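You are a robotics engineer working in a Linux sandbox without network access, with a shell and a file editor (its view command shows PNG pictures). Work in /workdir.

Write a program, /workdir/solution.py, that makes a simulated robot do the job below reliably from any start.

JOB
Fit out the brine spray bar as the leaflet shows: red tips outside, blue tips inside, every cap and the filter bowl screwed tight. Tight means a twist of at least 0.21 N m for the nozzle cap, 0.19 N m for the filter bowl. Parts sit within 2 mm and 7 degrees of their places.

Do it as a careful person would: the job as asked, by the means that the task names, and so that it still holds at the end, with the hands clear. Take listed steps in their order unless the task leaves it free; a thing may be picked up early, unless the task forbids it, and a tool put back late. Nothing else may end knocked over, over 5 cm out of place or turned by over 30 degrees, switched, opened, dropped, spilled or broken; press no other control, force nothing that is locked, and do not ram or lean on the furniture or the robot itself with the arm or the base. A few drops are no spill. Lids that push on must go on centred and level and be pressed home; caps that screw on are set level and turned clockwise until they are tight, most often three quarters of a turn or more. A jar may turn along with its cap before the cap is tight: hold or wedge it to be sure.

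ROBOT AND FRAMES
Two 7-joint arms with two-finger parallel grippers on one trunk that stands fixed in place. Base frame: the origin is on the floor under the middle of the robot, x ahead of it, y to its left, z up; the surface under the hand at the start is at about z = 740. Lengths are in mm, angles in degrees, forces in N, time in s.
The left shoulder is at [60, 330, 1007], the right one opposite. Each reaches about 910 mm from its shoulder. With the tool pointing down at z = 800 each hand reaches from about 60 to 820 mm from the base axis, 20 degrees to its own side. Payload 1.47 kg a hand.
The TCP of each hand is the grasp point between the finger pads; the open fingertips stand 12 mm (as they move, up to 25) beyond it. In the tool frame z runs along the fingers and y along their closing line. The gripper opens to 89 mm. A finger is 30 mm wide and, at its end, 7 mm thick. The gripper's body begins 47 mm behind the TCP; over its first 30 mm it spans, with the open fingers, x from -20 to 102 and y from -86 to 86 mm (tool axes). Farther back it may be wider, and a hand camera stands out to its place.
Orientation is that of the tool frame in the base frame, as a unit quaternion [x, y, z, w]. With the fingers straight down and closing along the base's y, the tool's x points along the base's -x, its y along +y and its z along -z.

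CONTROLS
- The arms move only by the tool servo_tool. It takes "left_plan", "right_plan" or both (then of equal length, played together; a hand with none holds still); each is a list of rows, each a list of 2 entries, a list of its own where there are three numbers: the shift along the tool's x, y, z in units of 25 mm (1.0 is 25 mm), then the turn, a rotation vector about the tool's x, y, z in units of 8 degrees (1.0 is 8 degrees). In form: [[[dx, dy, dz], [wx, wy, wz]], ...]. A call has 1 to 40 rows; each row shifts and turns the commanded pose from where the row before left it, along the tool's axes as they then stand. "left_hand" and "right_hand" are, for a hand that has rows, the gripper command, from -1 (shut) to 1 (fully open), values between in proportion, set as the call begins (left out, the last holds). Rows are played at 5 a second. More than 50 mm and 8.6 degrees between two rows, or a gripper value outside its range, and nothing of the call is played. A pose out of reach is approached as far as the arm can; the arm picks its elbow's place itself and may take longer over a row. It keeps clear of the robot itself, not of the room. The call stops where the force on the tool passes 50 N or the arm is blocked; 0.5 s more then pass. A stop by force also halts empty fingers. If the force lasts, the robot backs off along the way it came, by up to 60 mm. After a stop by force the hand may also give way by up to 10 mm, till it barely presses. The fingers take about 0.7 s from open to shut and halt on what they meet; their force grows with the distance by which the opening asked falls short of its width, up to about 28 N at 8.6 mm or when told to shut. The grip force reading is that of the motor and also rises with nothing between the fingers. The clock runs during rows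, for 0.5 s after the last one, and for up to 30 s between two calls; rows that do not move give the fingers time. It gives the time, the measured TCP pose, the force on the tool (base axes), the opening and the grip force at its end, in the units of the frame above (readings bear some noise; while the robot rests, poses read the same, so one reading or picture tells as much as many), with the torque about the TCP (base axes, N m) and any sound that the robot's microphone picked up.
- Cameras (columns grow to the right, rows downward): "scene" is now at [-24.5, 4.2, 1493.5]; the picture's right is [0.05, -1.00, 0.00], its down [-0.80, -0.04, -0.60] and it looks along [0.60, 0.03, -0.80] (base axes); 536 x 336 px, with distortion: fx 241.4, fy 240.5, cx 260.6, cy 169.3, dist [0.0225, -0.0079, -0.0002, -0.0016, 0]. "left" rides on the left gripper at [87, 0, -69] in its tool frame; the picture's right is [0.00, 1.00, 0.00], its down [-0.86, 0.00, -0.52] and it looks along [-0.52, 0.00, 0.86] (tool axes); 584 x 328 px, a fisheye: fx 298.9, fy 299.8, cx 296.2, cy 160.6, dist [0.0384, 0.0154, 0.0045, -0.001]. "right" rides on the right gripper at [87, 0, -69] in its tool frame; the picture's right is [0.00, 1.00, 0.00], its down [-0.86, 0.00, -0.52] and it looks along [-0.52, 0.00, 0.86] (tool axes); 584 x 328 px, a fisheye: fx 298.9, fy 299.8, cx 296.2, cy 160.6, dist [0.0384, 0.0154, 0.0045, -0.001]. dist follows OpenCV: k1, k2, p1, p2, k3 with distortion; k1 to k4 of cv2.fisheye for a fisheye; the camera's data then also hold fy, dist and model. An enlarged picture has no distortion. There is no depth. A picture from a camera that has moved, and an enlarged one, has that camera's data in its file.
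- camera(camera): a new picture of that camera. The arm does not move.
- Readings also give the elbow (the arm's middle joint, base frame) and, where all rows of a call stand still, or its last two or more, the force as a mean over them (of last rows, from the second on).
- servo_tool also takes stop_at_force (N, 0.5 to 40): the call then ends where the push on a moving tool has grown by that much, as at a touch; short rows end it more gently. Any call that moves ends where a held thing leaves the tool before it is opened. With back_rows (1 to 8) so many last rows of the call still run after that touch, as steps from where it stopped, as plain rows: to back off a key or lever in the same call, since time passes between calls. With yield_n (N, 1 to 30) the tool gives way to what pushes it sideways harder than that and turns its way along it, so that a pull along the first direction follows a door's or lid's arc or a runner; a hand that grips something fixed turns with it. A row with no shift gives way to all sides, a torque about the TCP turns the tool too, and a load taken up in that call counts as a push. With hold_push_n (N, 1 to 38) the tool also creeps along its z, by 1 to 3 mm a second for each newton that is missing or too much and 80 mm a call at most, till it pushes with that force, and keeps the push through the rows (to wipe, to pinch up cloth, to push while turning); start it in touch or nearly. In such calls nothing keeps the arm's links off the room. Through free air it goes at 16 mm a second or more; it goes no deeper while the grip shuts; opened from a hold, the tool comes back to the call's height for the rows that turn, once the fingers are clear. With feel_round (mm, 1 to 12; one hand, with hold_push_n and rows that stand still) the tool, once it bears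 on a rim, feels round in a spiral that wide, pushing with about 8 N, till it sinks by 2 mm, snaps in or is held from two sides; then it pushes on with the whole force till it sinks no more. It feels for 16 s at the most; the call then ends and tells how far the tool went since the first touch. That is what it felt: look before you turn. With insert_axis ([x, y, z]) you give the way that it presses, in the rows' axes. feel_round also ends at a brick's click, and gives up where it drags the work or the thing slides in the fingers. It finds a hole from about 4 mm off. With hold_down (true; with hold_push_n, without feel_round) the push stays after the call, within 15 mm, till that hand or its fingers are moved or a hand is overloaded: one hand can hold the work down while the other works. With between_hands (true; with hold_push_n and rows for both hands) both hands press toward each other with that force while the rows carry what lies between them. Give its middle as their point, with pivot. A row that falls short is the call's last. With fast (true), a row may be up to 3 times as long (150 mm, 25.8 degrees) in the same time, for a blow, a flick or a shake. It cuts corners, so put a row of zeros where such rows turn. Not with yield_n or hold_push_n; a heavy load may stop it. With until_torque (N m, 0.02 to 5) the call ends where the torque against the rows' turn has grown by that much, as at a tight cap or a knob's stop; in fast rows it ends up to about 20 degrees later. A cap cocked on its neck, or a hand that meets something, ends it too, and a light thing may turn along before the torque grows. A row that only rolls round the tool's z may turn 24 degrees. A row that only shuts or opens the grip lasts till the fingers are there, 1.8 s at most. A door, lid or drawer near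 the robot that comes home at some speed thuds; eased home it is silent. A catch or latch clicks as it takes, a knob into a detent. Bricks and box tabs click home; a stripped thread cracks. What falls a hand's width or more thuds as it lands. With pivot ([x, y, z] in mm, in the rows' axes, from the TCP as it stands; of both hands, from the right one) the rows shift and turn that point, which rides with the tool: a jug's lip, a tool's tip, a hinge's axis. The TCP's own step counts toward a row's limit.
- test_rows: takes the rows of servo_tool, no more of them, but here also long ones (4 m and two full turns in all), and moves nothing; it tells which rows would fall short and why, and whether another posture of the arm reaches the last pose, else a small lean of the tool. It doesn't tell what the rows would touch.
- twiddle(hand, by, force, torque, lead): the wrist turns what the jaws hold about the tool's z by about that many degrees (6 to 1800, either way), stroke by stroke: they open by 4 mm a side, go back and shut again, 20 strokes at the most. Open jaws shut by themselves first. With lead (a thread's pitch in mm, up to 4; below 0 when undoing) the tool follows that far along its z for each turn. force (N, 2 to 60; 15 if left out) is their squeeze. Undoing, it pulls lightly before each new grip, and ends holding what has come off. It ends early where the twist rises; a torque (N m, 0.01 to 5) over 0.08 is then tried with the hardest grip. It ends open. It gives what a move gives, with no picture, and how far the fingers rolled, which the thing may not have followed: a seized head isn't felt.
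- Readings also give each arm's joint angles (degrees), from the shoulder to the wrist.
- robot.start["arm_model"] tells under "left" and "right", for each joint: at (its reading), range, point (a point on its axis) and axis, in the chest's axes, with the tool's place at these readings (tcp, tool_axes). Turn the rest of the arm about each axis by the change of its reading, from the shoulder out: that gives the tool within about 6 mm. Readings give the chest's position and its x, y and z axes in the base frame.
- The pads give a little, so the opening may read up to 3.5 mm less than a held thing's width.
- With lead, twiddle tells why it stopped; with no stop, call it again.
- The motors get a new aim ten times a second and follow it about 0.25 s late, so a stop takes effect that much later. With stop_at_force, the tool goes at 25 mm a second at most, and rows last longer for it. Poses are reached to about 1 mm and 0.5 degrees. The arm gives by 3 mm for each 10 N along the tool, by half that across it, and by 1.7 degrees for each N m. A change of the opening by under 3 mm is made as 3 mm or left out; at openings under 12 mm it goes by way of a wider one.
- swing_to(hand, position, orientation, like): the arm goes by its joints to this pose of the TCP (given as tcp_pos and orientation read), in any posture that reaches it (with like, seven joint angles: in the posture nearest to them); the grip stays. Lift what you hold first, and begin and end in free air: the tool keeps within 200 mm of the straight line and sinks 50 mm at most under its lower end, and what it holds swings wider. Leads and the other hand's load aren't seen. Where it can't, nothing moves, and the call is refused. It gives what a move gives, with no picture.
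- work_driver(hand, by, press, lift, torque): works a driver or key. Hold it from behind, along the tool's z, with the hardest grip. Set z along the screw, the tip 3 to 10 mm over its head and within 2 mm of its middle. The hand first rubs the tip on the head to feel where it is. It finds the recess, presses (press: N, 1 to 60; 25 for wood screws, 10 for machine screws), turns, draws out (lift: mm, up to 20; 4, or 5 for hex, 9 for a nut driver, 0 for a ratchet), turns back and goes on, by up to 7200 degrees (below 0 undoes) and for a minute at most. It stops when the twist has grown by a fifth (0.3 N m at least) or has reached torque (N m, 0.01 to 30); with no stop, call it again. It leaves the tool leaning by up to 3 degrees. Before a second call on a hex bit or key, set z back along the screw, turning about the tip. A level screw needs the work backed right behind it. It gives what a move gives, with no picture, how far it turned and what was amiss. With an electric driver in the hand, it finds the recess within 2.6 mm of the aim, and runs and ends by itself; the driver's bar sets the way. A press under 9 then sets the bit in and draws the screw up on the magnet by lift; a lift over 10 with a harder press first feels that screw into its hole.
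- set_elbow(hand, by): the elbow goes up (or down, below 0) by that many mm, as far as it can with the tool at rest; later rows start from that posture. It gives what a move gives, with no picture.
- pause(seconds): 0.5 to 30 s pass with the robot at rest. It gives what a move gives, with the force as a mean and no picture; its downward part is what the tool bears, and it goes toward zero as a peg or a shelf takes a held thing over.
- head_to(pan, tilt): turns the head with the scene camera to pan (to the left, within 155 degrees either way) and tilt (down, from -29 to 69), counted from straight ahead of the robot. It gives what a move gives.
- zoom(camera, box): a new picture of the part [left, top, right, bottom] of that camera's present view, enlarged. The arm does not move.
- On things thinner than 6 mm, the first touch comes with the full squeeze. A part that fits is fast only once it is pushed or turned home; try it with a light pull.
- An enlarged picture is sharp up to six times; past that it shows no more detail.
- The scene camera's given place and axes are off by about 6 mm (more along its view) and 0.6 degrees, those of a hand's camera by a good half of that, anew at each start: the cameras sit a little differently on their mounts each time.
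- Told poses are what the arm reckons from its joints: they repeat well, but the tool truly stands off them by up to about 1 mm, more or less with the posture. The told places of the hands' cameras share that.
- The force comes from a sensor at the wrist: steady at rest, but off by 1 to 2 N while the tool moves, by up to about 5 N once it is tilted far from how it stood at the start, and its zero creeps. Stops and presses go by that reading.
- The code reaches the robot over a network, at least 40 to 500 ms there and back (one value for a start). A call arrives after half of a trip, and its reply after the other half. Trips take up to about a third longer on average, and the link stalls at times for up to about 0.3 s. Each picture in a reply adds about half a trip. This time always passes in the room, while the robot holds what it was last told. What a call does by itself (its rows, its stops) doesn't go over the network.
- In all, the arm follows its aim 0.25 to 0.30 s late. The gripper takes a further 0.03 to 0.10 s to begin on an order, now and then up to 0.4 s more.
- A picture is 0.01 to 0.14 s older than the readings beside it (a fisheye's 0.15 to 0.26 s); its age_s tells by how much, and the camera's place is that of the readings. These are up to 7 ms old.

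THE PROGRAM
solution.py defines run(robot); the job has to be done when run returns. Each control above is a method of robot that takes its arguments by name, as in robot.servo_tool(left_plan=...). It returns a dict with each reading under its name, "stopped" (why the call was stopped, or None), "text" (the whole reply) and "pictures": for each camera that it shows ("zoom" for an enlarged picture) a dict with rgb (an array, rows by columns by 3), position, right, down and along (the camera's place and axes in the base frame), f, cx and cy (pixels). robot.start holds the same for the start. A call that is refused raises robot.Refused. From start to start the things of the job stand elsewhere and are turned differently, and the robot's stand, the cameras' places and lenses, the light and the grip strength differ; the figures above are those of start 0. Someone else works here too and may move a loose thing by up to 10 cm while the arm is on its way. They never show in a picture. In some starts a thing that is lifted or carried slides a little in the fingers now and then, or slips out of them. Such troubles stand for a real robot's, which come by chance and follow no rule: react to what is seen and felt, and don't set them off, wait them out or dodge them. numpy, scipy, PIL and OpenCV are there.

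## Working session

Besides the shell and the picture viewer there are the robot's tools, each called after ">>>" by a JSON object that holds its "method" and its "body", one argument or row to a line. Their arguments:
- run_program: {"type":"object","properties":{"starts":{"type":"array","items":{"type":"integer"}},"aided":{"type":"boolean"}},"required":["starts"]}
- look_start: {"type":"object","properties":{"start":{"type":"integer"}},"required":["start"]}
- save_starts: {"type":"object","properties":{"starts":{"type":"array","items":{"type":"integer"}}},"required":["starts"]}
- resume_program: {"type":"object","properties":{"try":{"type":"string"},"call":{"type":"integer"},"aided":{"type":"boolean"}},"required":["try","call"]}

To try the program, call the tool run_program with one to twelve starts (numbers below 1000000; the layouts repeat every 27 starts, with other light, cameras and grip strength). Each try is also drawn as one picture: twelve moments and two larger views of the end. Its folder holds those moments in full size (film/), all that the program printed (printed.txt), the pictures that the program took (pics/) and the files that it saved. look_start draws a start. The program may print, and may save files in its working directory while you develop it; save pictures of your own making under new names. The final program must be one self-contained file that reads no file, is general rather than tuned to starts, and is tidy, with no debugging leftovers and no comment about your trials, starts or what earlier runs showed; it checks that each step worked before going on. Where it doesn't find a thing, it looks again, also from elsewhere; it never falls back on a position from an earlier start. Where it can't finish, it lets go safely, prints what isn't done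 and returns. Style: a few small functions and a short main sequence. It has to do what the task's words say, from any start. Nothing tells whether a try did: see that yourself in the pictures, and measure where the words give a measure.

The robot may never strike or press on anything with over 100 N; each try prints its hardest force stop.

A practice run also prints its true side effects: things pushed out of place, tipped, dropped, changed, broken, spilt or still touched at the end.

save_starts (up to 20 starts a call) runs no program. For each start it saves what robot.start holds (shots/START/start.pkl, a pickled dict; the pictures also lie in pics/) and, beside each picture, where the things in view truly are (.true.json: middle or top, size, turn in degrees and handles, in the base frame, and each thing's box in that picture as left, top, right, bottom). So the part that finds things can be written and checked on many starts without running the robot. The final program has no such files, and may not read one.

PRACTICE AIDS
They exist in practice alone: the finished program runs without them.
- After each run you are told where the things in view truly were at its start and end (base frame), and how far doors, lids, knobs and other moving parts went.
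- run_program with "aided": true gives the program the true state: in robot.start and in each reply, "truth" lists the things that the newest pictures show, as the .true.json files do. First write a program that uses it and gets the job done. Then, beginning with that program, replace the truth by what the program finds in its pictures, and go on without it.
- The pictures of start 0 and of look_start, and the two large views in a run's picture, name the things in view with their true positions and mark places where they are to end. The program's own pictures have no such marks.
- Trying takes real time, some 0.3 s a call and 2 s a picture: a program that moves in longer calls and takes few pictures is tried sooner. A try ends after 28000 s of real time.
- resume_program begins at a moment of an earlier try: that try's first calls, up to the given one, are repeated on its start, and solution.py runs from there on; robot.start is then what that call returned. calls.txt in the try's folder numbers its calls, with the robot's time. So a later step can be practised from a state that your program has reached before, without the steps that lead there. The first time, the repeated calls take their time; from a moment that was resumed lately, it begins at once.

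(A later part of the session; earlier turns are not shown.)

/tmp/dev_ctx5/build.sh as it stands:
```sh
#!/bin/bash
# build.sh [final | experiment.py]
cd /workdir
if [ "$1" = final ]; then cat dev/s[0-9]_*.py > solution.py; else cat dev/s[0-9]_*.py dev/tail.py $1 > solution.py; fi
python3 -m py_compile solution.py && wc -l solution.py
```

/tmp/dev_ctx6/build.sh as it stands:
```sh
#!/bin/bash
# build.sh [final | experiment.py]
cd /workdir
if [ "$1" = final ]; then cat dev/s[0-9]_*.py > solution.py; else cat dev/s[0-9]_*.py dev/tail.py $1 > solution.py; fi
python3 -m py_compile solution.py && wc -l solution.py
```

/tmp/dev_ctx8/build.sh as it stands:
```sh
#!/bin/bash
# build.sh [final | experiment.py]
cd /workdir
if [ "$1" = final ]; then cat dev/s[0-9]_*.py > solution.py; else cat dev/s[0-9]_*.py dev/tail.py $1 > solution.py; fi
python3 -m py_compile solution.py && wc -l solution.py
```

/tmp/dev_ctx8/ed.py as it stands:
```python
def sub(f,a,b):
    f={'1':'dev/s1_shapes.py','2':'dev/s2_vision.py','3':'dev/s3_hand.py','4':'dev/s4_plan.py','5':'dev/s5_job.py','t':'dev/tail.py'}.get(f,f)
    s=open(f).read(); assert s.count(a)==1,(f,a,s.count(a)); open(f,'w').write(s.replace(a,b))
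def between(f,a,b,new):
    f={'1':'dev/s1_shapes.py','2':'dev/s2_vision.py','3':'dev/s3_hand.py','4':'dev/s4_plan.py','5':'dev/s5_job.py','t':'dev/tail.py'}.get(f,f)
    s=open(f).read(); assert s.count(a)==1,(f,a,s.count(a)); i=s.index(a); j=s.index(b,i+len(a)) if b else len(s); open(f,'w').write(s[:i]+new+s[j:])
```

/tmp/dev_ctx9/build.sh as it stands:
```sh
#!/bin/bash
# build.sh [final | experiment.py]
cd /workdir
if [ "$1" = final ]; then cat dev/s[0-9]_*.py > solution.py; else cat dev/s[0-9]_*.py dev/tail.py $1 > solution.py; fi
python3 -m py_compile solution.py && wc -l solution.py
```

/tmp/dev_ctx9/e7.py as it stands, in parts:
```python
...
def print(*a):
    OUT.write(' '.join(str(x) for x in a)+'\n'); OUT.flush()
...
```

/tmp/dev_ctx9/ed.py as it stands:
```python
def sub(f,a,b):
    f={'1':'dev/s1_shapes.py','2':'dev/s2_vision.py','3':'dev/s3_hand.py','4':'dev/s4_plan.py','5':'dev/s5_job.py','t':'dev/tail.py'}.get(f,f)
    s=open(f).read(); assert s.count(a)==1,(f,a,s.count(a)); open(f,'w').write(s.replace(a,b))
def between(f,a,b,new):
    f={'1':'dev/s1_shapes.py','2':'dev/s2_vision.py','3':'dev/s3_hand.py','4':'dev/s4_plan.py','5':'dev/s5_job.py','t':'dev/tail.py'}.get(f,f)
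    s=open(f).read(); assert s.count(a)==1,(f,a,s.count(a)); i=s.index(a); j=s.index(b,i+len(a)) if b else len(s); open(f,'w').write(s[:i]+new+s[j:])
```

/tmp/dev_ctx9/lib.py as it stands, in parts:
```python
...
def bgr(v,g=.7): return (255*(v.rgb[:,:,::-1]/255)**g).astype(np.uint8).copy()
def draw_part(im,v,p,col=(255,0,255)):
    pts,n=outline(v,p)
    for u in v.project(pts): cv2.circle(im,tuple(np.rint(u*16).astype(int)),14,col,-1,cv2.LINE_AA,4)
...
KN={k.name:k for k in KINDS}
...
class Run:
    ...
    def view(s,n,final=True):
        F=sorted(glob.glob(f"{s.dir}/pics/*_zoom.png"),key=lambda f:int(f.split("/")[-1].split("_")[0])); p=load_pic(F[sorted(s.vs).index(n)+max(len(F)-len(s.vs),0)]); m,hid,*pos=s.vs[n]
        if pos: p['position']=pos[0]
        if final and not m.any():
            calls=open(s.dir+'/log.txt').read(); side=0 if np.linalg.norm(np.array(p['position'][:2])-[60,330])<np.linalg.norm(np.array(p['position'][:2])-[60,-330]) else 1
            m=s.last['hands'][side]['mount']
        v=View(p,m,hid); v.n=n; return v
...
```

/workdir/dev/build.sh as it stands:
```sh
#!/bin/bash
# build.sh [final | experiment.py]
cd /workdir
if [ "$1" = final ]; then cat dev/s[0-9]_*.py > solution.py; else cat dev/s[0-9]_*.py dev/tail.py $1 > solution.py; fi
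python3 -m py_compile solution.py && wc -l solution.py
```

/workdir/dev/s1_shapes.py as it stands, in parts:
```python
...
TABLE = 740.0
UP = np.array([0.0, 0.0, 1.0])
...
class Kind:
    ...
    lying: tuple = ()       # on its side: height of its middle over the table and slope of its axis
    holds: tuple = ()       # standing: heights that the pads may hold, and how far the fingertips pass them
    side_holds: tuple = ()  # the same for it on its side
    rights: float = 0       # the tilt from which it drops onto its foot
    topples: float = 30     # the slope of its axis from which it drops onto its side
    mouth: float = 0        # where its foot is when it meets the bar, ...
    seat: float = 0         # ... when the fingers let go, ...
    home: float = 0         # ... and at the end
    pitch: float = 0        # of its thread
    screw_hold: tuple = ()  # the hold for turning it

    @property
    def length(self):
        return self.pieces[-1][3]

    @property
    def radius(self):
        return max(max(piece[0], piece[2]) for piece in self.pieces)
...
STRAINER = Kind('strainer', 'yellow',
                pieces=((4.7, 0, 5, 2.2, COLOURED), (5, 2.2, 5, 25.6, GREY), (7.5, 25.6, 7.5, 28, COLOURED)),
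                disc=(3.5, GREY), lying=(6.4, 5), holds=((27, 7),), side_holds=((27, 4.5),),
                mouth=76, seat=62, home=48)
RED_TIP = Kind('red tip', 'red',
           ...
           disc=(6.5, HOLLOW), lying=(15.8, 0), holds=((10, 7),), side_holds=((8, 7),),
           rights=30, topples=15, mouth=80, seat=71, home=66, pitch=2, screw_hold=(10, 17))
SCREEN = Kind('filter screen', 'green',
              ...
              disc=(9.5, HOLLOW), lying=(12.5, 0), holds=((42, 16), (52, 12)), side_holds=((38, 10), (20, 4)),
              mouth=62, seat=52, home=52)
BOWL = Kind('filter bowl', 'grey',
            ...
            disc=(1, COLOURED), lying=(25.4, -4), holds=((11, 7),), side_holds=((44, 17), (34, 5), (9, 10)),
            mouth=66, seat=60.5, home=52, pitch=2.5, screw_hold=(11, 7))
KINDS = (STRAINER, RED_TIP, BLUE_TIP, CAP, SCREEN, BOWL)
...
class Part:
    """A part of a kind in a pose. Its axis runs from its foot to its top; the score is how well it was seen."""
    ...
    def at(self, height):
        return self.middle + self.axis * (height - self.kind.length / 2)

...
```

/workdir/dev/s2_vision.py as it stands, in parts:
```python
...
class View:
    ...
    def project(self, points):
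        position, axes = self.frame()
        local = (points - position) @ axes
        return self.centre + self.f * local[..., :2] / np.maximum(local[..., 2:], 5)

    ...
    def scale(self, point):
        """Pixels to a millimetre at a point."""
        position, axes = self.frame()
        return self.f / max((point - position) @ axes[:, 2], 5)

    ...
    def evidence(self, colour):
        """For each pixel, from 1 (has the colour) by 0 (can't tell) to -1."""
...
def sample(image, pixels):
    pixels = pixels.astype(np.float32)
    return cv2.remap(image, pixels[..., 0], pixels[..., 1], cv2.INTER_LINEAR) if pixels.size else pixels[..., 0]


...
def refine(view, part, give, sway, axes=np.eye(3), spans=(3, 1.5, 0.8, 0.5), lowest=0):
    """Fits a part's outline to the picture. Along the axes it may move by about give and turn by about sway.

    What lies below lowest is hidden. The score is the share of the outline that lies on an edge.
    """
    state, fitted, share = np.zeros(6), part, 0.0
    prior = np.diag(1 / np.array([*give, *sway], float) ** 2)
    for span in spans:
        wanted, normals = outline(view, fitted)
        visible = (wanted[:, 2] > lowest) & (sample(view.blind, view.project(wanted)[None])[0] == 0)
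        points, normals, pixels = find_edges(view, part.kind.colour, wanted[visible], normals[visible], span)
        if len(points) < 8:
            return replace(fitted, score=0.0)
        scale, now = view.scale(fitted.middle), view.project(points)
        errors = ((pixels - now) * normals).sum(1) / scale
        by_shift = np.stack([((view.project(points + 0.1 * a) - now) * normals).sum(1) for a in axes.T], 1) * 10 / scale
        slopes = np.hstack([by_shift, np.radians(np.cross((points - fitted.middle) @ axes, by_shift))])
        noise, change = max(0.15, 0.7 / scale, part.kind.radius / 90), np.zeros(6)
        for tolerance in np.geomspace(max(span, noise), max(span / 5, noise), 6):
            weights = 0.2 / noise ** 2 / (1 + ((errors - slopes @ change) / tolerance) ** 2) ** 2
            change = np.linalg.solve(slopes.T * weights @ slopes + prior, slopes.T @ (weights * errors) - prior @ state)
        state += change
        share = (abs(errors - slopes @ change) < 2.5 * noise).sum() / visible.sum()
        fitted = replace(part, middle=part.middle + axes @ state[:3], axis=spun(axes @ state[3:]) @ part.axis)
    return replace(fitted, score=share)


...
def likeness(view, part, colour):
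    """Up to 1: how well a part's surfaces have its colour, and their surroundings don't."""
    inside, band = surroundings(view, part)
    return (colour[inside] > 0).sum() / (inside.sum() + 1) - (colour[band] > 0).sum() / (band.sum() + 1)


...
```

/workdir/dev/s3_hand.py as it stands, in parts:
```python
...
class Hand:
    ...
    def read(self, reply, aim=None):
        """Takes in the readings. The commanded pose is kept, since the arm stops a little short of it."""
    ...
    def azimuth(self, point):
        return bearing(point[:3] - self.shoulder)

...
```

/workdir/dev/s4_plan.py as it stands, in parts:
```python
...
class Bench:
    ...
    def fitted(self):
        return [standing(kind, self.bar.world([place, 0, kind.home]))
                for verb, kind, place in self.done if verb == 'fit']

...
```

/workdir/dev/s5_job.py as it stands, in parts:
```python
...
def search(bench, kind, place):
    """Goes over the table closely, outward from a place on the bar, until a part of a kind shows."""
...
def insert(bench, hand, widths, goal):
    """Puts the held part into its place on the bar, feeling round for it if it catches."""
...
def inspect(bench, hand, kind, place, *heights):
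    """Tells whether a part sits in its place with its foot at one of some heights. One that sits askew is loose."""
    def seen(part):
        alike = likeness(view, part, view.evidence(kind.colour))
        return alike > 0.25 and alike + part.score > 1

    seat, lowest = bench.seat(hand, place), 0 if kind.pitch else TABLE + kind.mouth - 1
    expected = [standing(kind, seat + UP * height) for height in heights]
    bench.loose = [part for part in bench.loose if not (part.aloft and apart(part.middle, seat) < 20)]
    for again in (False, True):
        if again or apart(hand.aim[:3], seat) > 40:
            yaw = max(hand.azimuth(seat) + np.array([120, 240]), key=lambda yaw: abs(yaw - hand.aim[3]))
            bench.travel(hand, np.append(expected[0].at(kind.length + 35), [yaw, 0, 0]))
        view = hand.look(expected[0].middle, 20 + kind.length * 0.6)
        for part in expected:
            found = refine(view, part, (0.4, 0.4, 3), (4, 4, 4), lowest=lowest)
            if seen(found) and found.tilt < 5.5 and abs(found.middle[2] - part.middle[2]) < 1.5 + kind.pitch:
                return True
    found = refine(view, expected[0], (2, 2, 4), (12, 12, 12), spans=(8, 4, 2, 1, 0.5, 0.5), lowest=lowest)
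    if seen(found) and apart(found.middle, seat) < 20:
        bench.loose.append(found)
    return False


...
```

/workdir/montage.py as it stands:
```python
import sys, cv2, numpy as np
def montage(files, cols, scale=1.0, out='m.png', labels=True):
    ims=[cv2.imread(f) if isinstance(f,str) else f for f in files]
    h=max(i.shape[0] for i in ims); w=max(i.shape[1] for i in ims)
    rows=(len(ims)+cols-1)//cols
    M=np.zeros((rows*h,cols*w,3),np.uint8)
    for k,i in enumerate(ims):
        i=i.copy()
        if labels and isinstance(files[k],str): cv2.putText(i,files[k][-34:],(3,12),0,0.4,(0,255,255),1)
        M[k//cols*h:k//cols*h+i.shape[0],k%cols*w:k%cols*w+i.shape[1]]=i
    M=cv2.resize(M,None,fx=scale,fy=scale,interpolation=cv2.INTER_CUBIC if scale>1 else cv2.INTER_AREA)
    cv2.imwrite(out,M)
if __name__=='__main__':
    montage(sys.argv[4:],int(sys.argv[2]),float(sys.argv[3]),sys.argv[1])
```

```bash
cd /workdir; W=230 dev/lg 037_start33 170 262 "place_fix|elbow|park|detect|^[0-9]+ [0-9]+ <(strainer|cap|red|blue|filter)" | cut -c1-200 | head -60; echo ...; W=230 dev/lg 037_start33 365 412 "place_fix|elbow|park|detect|^[0-9]+ [0-9]+ <(strainer|cap|red|blue|filter)" | cut -c1-200
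```

```text
 173 354 refine V173 <strainer [650.99, -138.96, 753.99] t0.0 b167 s0.94> -> <strainer [651.57, -139.61, 753.98] t0.1 b33 s0.60> 
 173 354 refine V173 <strainer [651.57, -139.61, 753.98] t0.1 b33 s0.60> -> <strainer [649.86, -140.29, 751.27] t0.1 b32 s0.97> 
 177 358 settle [651.6 -139.6 785.1 200. 0. 0. ] -> None at [652.1 -139.5 785.2 200. -0.1 -0.1] w26.9 F[-0.3, 0.2, -0.1] Tz-0.01 q[-4, 45, 28, 87, -24, 53, 12] e1180 
 178 359 grip 0 -> None w14.8 gf28.0 
 180 362 > insert right (27, 15) Goal[[699.7 -55.5] 175 0.0]
 183 366 refine V183 <strainer [699.49, -55.13, 869.28] t0.1 b-6 s0.60> -> <strainer [699.5, -55.22, 869.28] t0.5 b98 s0.86> 
 183 366 examine_load -> None <strainer [-0.71, 0.09, 31.32] t179.3 b-41 s0.86>[0.01, -0.009, -1.0] 
 185 370 feel [700.1 -55.6 868.3 200. -0.5 0.6] -> False at [700.5 -55.4 868.8 200.2 -0.5 0.7] w14.8 F[-0.3, -0.1, -0.6] Tz-0.01 q[11, 56, 26, 52, -22, 75, 12] e1130 
 189 374 settle [700.1 -55.6 864.3 200. -0.5 0.6] -> None at [700. -56.1 865.1 200.2 -0.5 0.7] w14.8 F[-0.4, -0.1, -0.7] Tz0.01 q[10, 56, 26, 53, -22, 74, 12] e1131 
 190 377 feel [700.1 -55.6 845.3 200. -0.5 0.6] -> False at [699.8 -55.6 845.1 200.2 -0.5 0.7] w14.8 F[-0.2, 0.1, -0.6] Tz-0.01 q[10, 57, 26, 55, -22, 72, 12] e1127 
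 193 380 refine V193 <strainer [699.69, -55.53, 802.0] t0.0 b0 s0.00> -> <strainer [699.6, -55.48, 800.4] t1.9 b-168 s0.00> 
 197 386 refine V197 <strainer [699.69, -55.53, 802.0] t0.0 b0 s0.00> -> <strainer [699.69, -55.63, 800.51] t2.0 b-93 s0.00> 
 197 386 refine V197 <strainer [699.69, -55.53, 802.0] t0.0 b0 s0.00> -> <strainer [699.64, -56.14, 799.87] t1.6 b-94 s0.00> 
 197 386 inspect right strainer 175 -> False 
 197 386 ! work Trouble('the strainer does not sit in its place')
 197 386 PRINT Mishap: the strainer does not sit in its place.
 197 386 > recover (fit, strainer, 175)
 202 402 refine V202 <strainer [699.69, -55.53, 802.0] t0.0 b0 s0.00> -> <strainer [699.69, -55.64, 800.76] t2.2 b-88 s0.00> 
 204 407 refine V204 <strainer [699.69, -55.53, 802.0] t0.0 b0 s0.00> -> <strainer [699.79, -55.3, 800.77] t2.4 b112 s0.00> 
 204 407 refine V204 <strainer [699.69, -55.53, 802.0] t0.0 b0 s0.00> -> <strainer [699.76, -54.93, 800.44] t1.9 b143 s0.00> 
 204 407 inspect right strainer 175 -> False 
 209 422 refine V209 <strainer [699.59, 24.27, 802.0] t0.0 b0 s0.00> -> <strainer [699.68, 24.24, 802.14] t0.9 b37 s1.00> 
 209 422 inspect left strainer 95 -> True 
 209 422 > take_stock 
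 223 449 <take_stock -> None 
 223 449 > work (fit, strainer, 175)
 226 461 choose_grasp <strainer [751.69, 176.78, 754.0] t0.0 b-73 s0.82> 175 -> (G[left [745.5 184.1 783.4 130. 0. 12. ] rel142 (27, 15) held[3.3 -0. 30.8] c7], Goal[[699.6 -55.7] 175 0.0]) (2.4s)
 227 463 > look_at left [745.5 184.1 783.4 130. 0. 12. ] <strainer [751.69, 176.78, 754.0] t0.0 b-73 s0.82>
 229 469 <look_at -> <strainer [750.06, 176.96, 754.0] t0.0 b179 s0.96> 
 230 469 choose_grasp <strainer [750.06, 176.96, 754.0] t0.0 b179 s0.96> 175 -> (G[left [745.2 185.3 783.4 120. 0. 12. ] rel132 (27, 15) held[3.3 -0. 30.8] c5], Goal[[699.6 -55.7] 175 0.0]) (2.1s)
 230 469 > take G[left [745.2 185.3 783.4 120. 0. 12. ] rel132 (27, 15) held[3.3 -0. 30.8] c5]
 235 480 refine V235 <strainer [750.06, 176.96, 754.0] t0.0 b179 s0.96> -> <strainer [749.63, 177.61, 753.98] t0.0 b123 s0.99> 
 235 480 refine V235 <strainer [749.63, 177.61, 753.98] t0.0 b123 s0.99> -> <strainer [749.53, 177.81, 753.54] t0.1 b121 s0.98> 
 239 484 settle [744.8 185.9 783.4 120. 0. 12. ] -> None at [745.1 186.7 783. 119.8 -0. 11.9] w27.2 F[0.2, 0.3, 0.0] Tz-0.01 q[5, 53, 7, 72, 6, 48, -55] e1143 
 240 485 grip 0 -> None w14.8 gf27.9 
 242 489 > insert left (27, 15) Goal[[699.6 -55.7] 175 0.0]
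 245 493 refine V245 <strainer [698.73, -55.62, 868.77] t0.1 b51 s0.99> -> <strainer [698.65, -55.64, 868.76] t1.0 b60 s0.91> 
 245 493 examine_load -> None <strainer [3.8, 0.06, 30.57] t168.2 b-4 s0.91>[0.205, -0.015, -0.979] 
 247 497 feel [690.8 -51.1 866.1 150. -0.8 11.8] -> False at [690.2 -51.1 865.5 149.9 -0.8 11.9] w14.8 F[0.4, -0.5, 0.4] Tz0.02 q[32, 52, -1, 59, 0, 57, 1] e1144 
 251 501 settle [690.8 -51.1 862.1 150. -0.8 11.8] -> None at [690.1 -51. 861.5 149.9 -0.6 11.5] w14.8 F[0.3, -0.5, 0.0] Tz0.02 q[32, 53, -1, 58, 0, 57, 1] e1141 
 252 503 stopped: in row 8 (left hand): the force on the tool changed by as much as w 
 252 503 feel [690.8 -51.1 843.1 150. -0.8 11.8] -> True at [691.4 -52. 858.4 149.9 -0.6 11.9] w14.8 F[0.3, -0.7, 0.5] Tz0.03 q[32, 53, -1, 59, 0, 56, 1] e1140 
 253 520 ROUND the left tool went since the first touch: [0.4, -0.2, -5.3] [691.8, -52.7, 853.3]
 257 526 refine V257 <strainer [699.24, -56.47, 868.08] t0.2 b108 s0.91> -> <strainer [696.8, -54.55, 867.44] t0.5 b-134 s0.61> 
 257 526 examine_load -> None <strainer [3.82, -0.22, 26.35] t167.5 b0 s0.93>[0.216, 0.0, -0.976] 
 257 526 ! insert Trouble('there is no room to set the strainer down')
 257 526 ! work Trouble('there is no room to set the strainer down')
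 257 526 PRINT Mishap: there is no room to set the strainer down.
 257 526 > recover (fit, strainer, 175)
 257 526 > put_away left
 259 534 stopped: in row 19 (left hand): the force on the tool changed by as much as 
...
 365 734 refine V365 <strainer [655.63, 5.9, 754.0] t0.0 b-112 s0.92> -> <strainer [654.83, 5.07, 753.97] t0.0 b-46 s0.97> 
 365 734 refine V365 <strainer [654.83, 5.07, 753.97] t0.0 b-46 s0.97> -> <strainer [654.15, 5.05, 753.15] t0.0 b-62 s0.97> 
 369 738 settle [654.8 5.1 785. 180. 0. 0. ] -> None at [655.2 5.3 785.5 179.8 0.2 0. ] w27.2 F[-0.3, -0.3, -0.7] Tz0.0 q[26, 55, 6, 64, -5, 61, 32] e1131 
 370 739 grip 0 -> None w14.8 gf27.7 
 372 742 > insert right (27, 15) Goal[[699.5 -215.5] 335 0.0]
 375 747 refine V375 <strainer [699.63, -215.34, 868.67] t0.0 b-10 s0.97> -> <strainer [699.59, -215.39, 868.67] t0.5 b79 s0.91> 
 375 747 examine_load -> None <strainer [-0.41, 0.06, 31.63] t179.5 b-89 s0.91>[0.0, -0.009, -1.0] 
 377 751 feel [699.9 -215.8 868.6 170. -0.5 0. ] -> False at [699.9 -215.3 867.8 170. -0.5 -0. ] w14.8 F[-0.2, -0.2, -0.3] Tz0.01 q[9, 41, 2, 75, -1, 64, 20] e1194 
 381 754 settle [699.9 -215.8 864.6 170. -0.5 0. ] -> None at [700. -216.4 865.1 170. -0.5 -0. ] w14.8 F[-0.1, -0.2, -0.4] Tz0.0 q[8, 41, 2, 75, -1, 64, 20] e1194 
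 382 758 feel [699.9 -215.8 845.6 170. -0.5 0. ] -> False at [700.2 -216. 845.6 170. -0.6 -0. ] w14.8 F[0.2, 0.0, -0.4] Tz-0.01 q[8, 42, 2, 76, -1, 61, 20] e1189 
 385 761 refine V385 <strainer [699.5, -215.47, 802.0] t0.0 b0 s0.00> -> <strainer [699.52, -215.31, 800.0] t2.9 b103 s0.00> 
 388 766 refine V388 <strainer [699.5, -215.47, 802.0] t0.0 b0 s0.00> -> <strainer [699.56, -215.4, 800.81] t1.2 b-24 s0.00> 
 388 766 refine V388 <strainer [699.5, -215.47, 802.0] t0.0 b0 s0.00> -> <strainer [700.05, -214.66, 802.0] t0.8 b-88 s1.00> 
 388 766 inspect right strainer 335 -> False 
 388 766 ! work Trouble('the strainer does not sit in its place')
 388 766 PRINT Mishap: the strainer does not sit in its place.
 388 766 > recover (fit, strainer, 335)
 393 780 refine V393 <strainer [699.5, -215.47, 802.0] t0.0 b0 s0.00> -> <strainer [699.52, -215.42, 800.41] t1.4 b-22 s0.00> 
 395 785 refine V395 <strainer [699.5, -215.47, 802.0] t0.0 b0 s0.00> -> <strainer [699.69, -215.38, 800.24] t3.8 b64 s0.00> 
 395 785 refine V395 <strainer [699.5, -215.47, 802.0] t0.0 b0 s0.00> -> <strainer [699.98, -215.59, 800.58] t3.8 b74 s0.00> 
 395 785 inspect right strainer 335 -> False 
 398 791 refine V398 <strainer [699.75, -135.41, 802.0] t0.0 b0 s0.00> -> <strainer [699.82, -135.39, 801.85] t1.1 b-60 s1.00> 
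 398 791 inspect right strainer 255 -> True 
 401 798 refine V401 <strainer [699.69, -55.53, 802.0] t0.0 b0 s0.00> -> <strainer [699.74, -55.59, 801.29] t0.7 b-80 s1.00> 
 401 798 inspect right strainer 175 -> True 
 406 815 refine V406 <strainer [699.59, 24.27, 802.0] t0.0 b0 s0.00> -> <strainer [699.7, 24.22, 801.91] t1.1 b-1 s1.00> 
 406 815 inspect left strainer 95 -> True 
 406 815 > take_stock 
```

```bash
cd /workdir; cat > dev/t16.py <<'E'
# statistics of the inspections in runs: t16.py GLOB...
import sys,re,glob,numpy as np,collections
S=collections.defaultdict(list)
for g in sys.argv[1:]:
  for f in sorted(glob.glob(f'/workdir/runs/{g}/log.txt')):
    L=open(f).read().split('\n')
    for i,l in enumerate(L):
        m=re.search(r'refine V(\d+) <([a-z ]+) \[([^\]]*)\] t0.0 b0 s0.00> -> <[a-z ]+ \[([^\]]*)\] t([\d.]+) b\S+ s([\d.]+)',l)
        if m and 'refine' not in L[i-1] or m and m[1] not in L[i-1]:
            a,b=eval(m[3]),eval(m[4]); S[m[2],round(a[2])].append((b[2]-a[2],float(m[5]),float(m[6]),f.split('/')[-2],m[1]))
for k,v in sorted(S.items()):
    A=np.array([x[:3] for x in v]); print(k,len(v),'dz',np.percentile(A[:,0],[0,5,50,95,100]).round(1),'tilt',np.percentile(A[:,1],[50,95,100]).round(1),'score',np.percentile(A[:,2],[0,5,50]).round(2))
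E
python3 dev/t16.py '036_*' '037_*'; grep "<calibrate" runs/037_start33/log.txt | cut -c1-250; grep find_landmark runs/037_start33/log.txt | sed 's/  */ /g' | cut -c1-110 | head -12
```

```text
('blue tip', 825) 33 dz [-0.7 -0.5  0.   2.1  3.2] tilt [0.8 4.5 7. ] score [0.08 0.14 0.99]
('cap', 814) 52 dz [-0.9 -0.8 -0.1  0.5  0.8] tilt [1.3 2.1 2.8] score [0.69 0.78 0.88]
('cap', 819) 56 dz [-4.5 -0.8 -0.   0.4  3.1] tilt [1.2 2.4 2.5] score [0.   0.   0.96]
('filter bowl', 826) 13 dz [0.6 0.7 1.1 1.6 1.6] tilt [0.4 1.8 2.8] score [0.86 0.87 0.92]
('filter bowl', 834) 13 dz [-0.4 -0.3  0.   0.6  0.7] tilt [0.8 1.5 1.9] score [0.74 0.79 0.92]
('filter screen', 822) 13 dz [-0.5 -0.5 -0.1  0.6  0.6] tilt [1.3 1.7 1.8] score [0.83 0.84 0.95]
('red tip', 825) 35 dz [-1.  -0.5 -0.   0.8  1. ] tilt [1.2 3.2 6.3] score [0.33 0.79 1.  ]
('strainer', 802) 180 dz [-2.8 -1.9 -0.1  1.   3.4] tilt [ 1.1  3.8 10.5] score [0. 0. 1.]
 100    212   <calibrate -> None [-2.1, 3.53, -7.69, 0.56, 0.01, 0.19] {95: array([699.4,  23.8, 740. ]), 175: array([699.7, -55.5, 740. ]), 255: array([ 699.7, -135.4,  740. ]), 335: array([ 699.5, -215.5,  740. ])} 
 129    264   <calibrate -> None [2.51, 2.98, -0.27, -0.14, 0.12, 0.09] {95: array([699.6,  24.3, 740. ])} 
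 56 133 find_landmark V56 -> <bore of a nozzle [696.48, 21.52, 815.85] t0.0 b91 s0.76> 
 61 142 find_landmark V61 -> <bore of a nozzle [701.5, 20.38, 818.05] t0.0 b-30 s1.00> 
 65 150 find_landmark V65 -> <bore of a nozzle [694.99, 26.91, 818.62] t0.0 b157 s0.90> 
 70 157 find_landmark V70 -> <bore of a nozzle [696.11, -51.89, 819.47] t0.0 b152 s0.79> 
 74 165 find_landmark V74 -> <bore of a nozzle [700.22, -53.69, 817.24] t0.0 b-90 s1.00> 
 77 172 find_landmark V77 -> <bore of a nozzle [697.3, -56.93, 814.71] t0.0 b89 s0.98> 
 81 176 find_landmark V81 -> <bore of a nozzle [694.79, -135.33, 817.88] t0.0 b50 s0.98> 
 84 183 find_landmark V84 -> <bore of a nozzle [701.44, -137.42, 814.46] t0.0 b-140 s1.00> 
 89 193 find_landmark V89 -> <bore of a nozzle [697.37, -131.85, 818.33] t0.0 b157 s0.79> 
 93 198 find_landmark V93 -> <bore of a nozzle [696.15, -215.34, 820.1] t0.0 b173 s0.67> 
 96 204 find_landmark V96 -> <bore of a nozzle [703.34, -216.71, 819.53] t0.0 b8 s0.77> 
 100 212 find_landmark V100 -> <bore of a nozzle [694.64, -214.89, 817.8] t0.0 b40 s1.00> 
```

```bash
cd /workdir; export OMP_NUM_THREADS=1; cat >> dev/t16.py <<'E'
for k,v in sorted(S.items()):
    for x in v:
        if x[3]!='037_start33' and (abs(x[0])>1.1+2*('cap' in k[0] or 'bowl' in k[0]) or x[1]>4 or x[2]<0.6): print(k,[round(y,2) for y in x[:3]],*x[3:])
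E
python3 dev/t16.py '036_*' '037_*' | tail -n +9; rm -f v/a.png; python3 - <<'E'
import sys; sys.path.insert(0,'dev')
from lib import *
r=Run('037_start33'); ims=[]
for n,c in ((193,(699.69,-55.53)),(197,(699.69,-55.53)),(385,(699.5,-215.47)),(398,(699.75,-135.41)),(209,(699.59,24.27)),(173,None),(183,None),(365,None)):
    v=r.view(n); p=Part(STRAINER,np.array([*c,802.]) if c else np.array({173:[651.57,-139.61,754],183:[699.49,-55.13,869.28],365:[654.83,5.07,754]}[n]),UP)
    im=bgr(v); draw_part(im,v,p); u=v.project(p.at(26)); h=int(16*v.scale(p.middle)); im=cv2.resize(cv2.getRectSubPix(im,(2*h,2*h),tuple(map(float,u))),(300,300),interpolation=cv2.INTER_CUBIC); cv2.putText(im,str(n),(2,12),0,.45,(0,0,255),1); ims.append(im); print(n,v.mount)
cv2.imwrite('v/a.png',np.vstack([np.hstack(ims[:4]),np.hstack(ims[4:])]))
E
```

```text
('blue tip', 825) [2.3, 4.0, 0.15] 036_start45 320
('blue tip', 825) [1.41, 4.6, 0.08] 036_start45 322
('blue tip', 825) [2.03, 7.0, 0.21] 037_start43 389
('blue tip', 825) [3.24, 4.5, 0.12] 037_start43 391
('cap', 819) [-4.51, 0.3, 0.0] 036_start41 565
('cap', 819) [0.0, 0.0, 0.0] 036_start41 567
('cap', 819) [0.0, 0.0, 0.0] 037_start30 501
('cap', 819) [0.0, 0.0, 0.0] 037_start30 504
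('red tip', 825) [0.33, 6.2, 0.33] 037_start31 332
('red tip', 825) [0.79, 6.3, 0.35] 037_start31 334
('strainer', 802) [0.0, 0.0, 0.0] 036_start37 208
('strainer', 802) [0.0, 0.0, 0.0] 036_start37 210
('strainer', 802) [1.29, 1.3, 0.87] 036_start38 257
('strainer', 802) [0.0, 0.0, 0.0] 036_start44 147
('strainer', 802) [0.0, 0.0, 0.0] 036_start44 149
('strainer', 802) [-1.11, 0.5, 0.0] 036_start44 236
('strainer', 802) [1.12, 1.7, 1.0] 036_start45 140
('strainer', 802) [0.0, 0.0, 0.0] 037_start29 220
('strainer', 802) [0.0, 0.0, 0.0] 037_start29 222
('strainer', 802) [1.12, 0.9, 1.0] 037_start30 138
('strainer', 802) [0.0, 0.0, 0.0] 037_start30 234
('strainer', 802) [0.0, 0.0, 0.0] 037_start30 236
('strainer', 802) [1.12, 1.1, 1.0] 037_start31 172
('strainer', 802) [0.0, 0.0, 0.0] 037_start31 223
('strainer', 802) [0.0, 0.0, 0.0] 037_start31 226
('strainer', 802) [1.19, 1.1, 1.0] 037_start31 235
('strainer', 802) [1.34, 0.5, 1.0] 037_start43 262
193 [ -2.16   3.33 -10.96   0.56   0.01   0.19]
197 [ -2.16   3.33 -10.96   0.56   0.01   0.19]
385 [ -2.19   2.96 -14.19   0.56   0.01   0.19]
398 [ -2.19   2.96 -14.19   0.56   0.01   0.19]
209 [ 2.56  2.79 -1.98 -0.14  0.12  0.09]
173 [-2.1   3.53 -7.69  0.56  0.01  0.19]
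183 [ -2.16   3.33 -10.96   0.56   0.01   0.19]
365 [ -2.17   3.12 -13.13   0.56   0.01   0.19]
```

View /workdir/v/a.png

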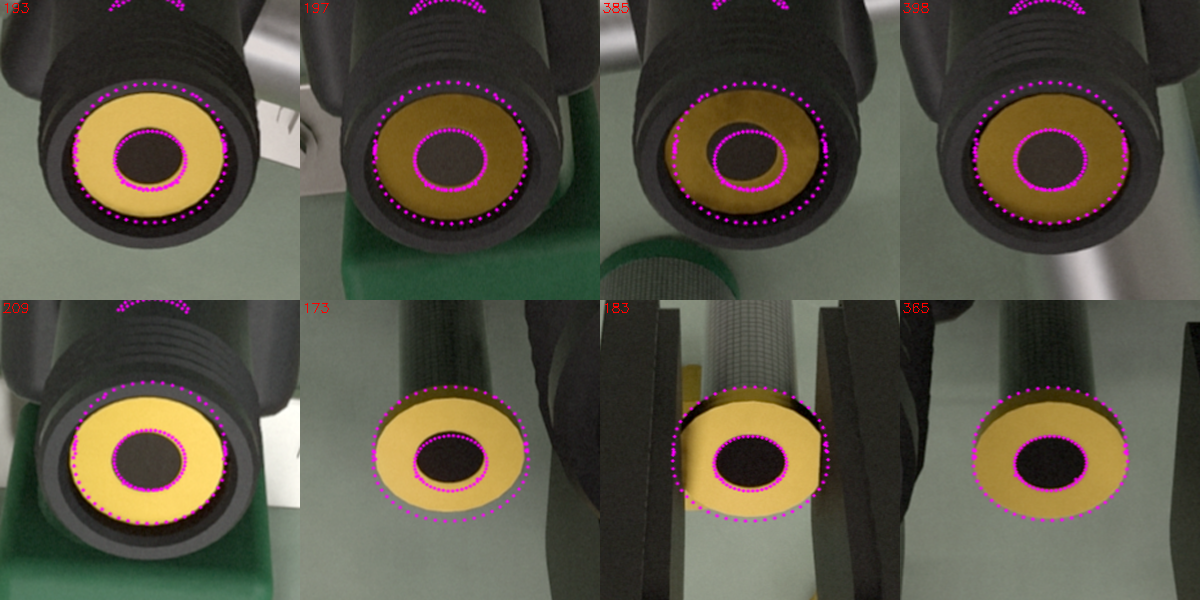

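```bash
cd /workdir; export OMP_NUM_THREADS=1; python3 - <<'E'
import sys; sys.path.insert(0,'dev')
from ed import *
sub('2',"""    What lies below lowest is hidden. The score is the share of the outline that lies on an edge.
""","""    What lies below lowest to begin with is hidden. The score is the share of the outline that lies on an edge.
""")
sub('2',"""        visible = (wanted[:, 2] > lowest) & (sample(view.blind, view.project(wanted)[None])[0] == 0)
""","""        visible = wanted[:, 2] - fitted.middle[2] > lowest - part.middle[2]
        visible &= sample(view.blind, view.project(wanted)[None])[0] == 0
""")
sub('1',"""    pitch: float = 0        # of its thread
""","""    proud: float = 1.5      # how much too high it may look in its place
    pitch: float = 0        # of its thread
""")
sub('1',"mouth=76, seat=62, home=48)","mouth=76, seat=62, home=48, proud=2.5)")
sub('1',"mouth=80, seat=71, home=66, pitch=2,","mouth=80, seat=71, home=66, proud=3.5, pitch=2,")
sub('1',"mouth=62, seat=52, home=52)","mouth=62, seat=52, home=52, proud=2.5)")
sub('1',"mouth=66, seat=60.5, home=52, pitch=2.5,","mouth=66, seat=60.5, home=52, proud=4, pitch=2.5,")
sub('5',"abs(found.middle[2] - part.middle[2]) < 1.5 + kind.pitch:","-4 < found.middle[2] - part.middle[2] < kind.proud:")
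sub('5',"""            yaw = max(hand.azimuth(seat) + np.array([120, 240]), key=lambda yaw: abs(yaw - hand.aim[3]))
""","""            yaws = hand.azimuth(seat) + np.array([90, 210]) + 30 * (bench.surveys % 3)
            yaw = max(yaws, key=lambda yaw: abs(yaw - hand.aim[3]))
""")
E
cat > dev/t17.py <<'E'
# replays the inspections of runs: t17.py GLOB...
import sys,re; sys.path.insert(0,'dev')
from lib import *
S=Counter(); D={}
for g in sys.argv[1:]:
  for f in sorted(glob.glob(f'/workdir/runs/{g}/log.txt')):
    r=Run(f.split('/')[-2]); L=open(f).read().split('\n'); seenv=set()
    for i,l in enumerate(L):
        m=re.search(r'refine V(\d+) <([a-z ]+) \[([^\]]*)\] t0.0 b0 s0.00> ->',l)
        if not m or (m[1],m[3]) in seenv: continue
        seenv.add((m[1],m[3])); v=r.view(int(m[1])); k=KN[m[2]]; p=Part(k,np.array(eval(m[3])),UP); res=next(x for x in L[i:] if ' inspect ' in x).split('-> ')[-1].split()[0]
        q=refine(v,p,(.4,.4,3),(4,4,4),lowest=0 if k.pitch else TABLE+k.mouth-1); al=likeness(v,q,v.evidence(k.colour)); dz=q.middle[2]-p.middle[2]
        ok=al>.25 and al+q.score>1 and q.tilt<5.5 and -4<dz<k.proud; S[res,bool(ok)]+=1
        if ok: D.setdefault(k.name,[]).append((dz,q.tilt,q.score,al))
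        if str(ok)!=res and not (r.start==33 and ok): print(f.split('/')[-2],m[1],k.name,res,'->',ok,f'dz{dz:.1f} t{q.tilt:.1f} s{q.score:.2f} a{al:.2f}')
print(S)
for k,v in D.items(): print(k,len(v),np.percentile(v,[0,3,50,97,100],axis=0).T.round(2).tolist())
E
timeout 570 python3 dev/t17.py '036_*' '037_*'
```

```text
Counter({('True', True): 340, ('False', True): 35, ('False', False): 25})
strainer 170 [[-2.09, -1.43, -0.22, 1.11, 1.32], [0.12, 0.33, 1.09, 2.93, 3.39], [1.0, 1.0, 1.0, 1.0, 1.0], [0.48, 0.79, 0.86, 0.89, 0.99]]
red tip 33 [[-1.01, -0.74, -0.02, 0.93, 0.94], [0.47, 0.69, 1.1, 1.81, 1.97], [0.98, 0.98, 1.0, 1.0, 1.0], [0.8, 0.87, 0.97, 0.99, 1.0]]
blue tip 29 [[-0.7, -0.55, -0.03, 0.58, 0.93], [0.28, 0.28, 0.74, 1.43, 1.7], [0.95, 0.96, 0.99, 1.0, 1.0], [0.69, 0.73, 0.95, 0.98, 0.99]]
cap 104 [[-1.05, -0.86, -0.04, 0.53, 3.0], [0.28, 0.47, 1.28, 2.41, 2.76], [0.68, 0.78, 0.91, 1.0, 1.0], [0.46, 0.54, 0.86, 0.93, 0.95]]
filter screen 13 [[-0.5, -0.49, -0.13, 0.58, 0.6], [0.82, 0.89, 1.28, 1.77, 1.86], [0.84, 0.84, 0.95, 0.98, 0.98], [0.42, 0.42, 0.61, 0.83, 0.84]]
filter bowl 26 [[-0.39, -0.27, 0.65, 1.62, 1.66], [0.07, 0.16, 0.79, 2.1, 2.7], [0.78, 0.82, 0.92, 0.97, 0.98], [0.39, 0.39, 0.7, 0.96, 0.97]]
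```

```bash
cd /workdir; dev/build.sh; df -h /workdir | tail -1; du -sh runs
```

```text
1594 solution.py
/dev/vda        252G  3.5G   78G   5% /
2.1G	runs
```

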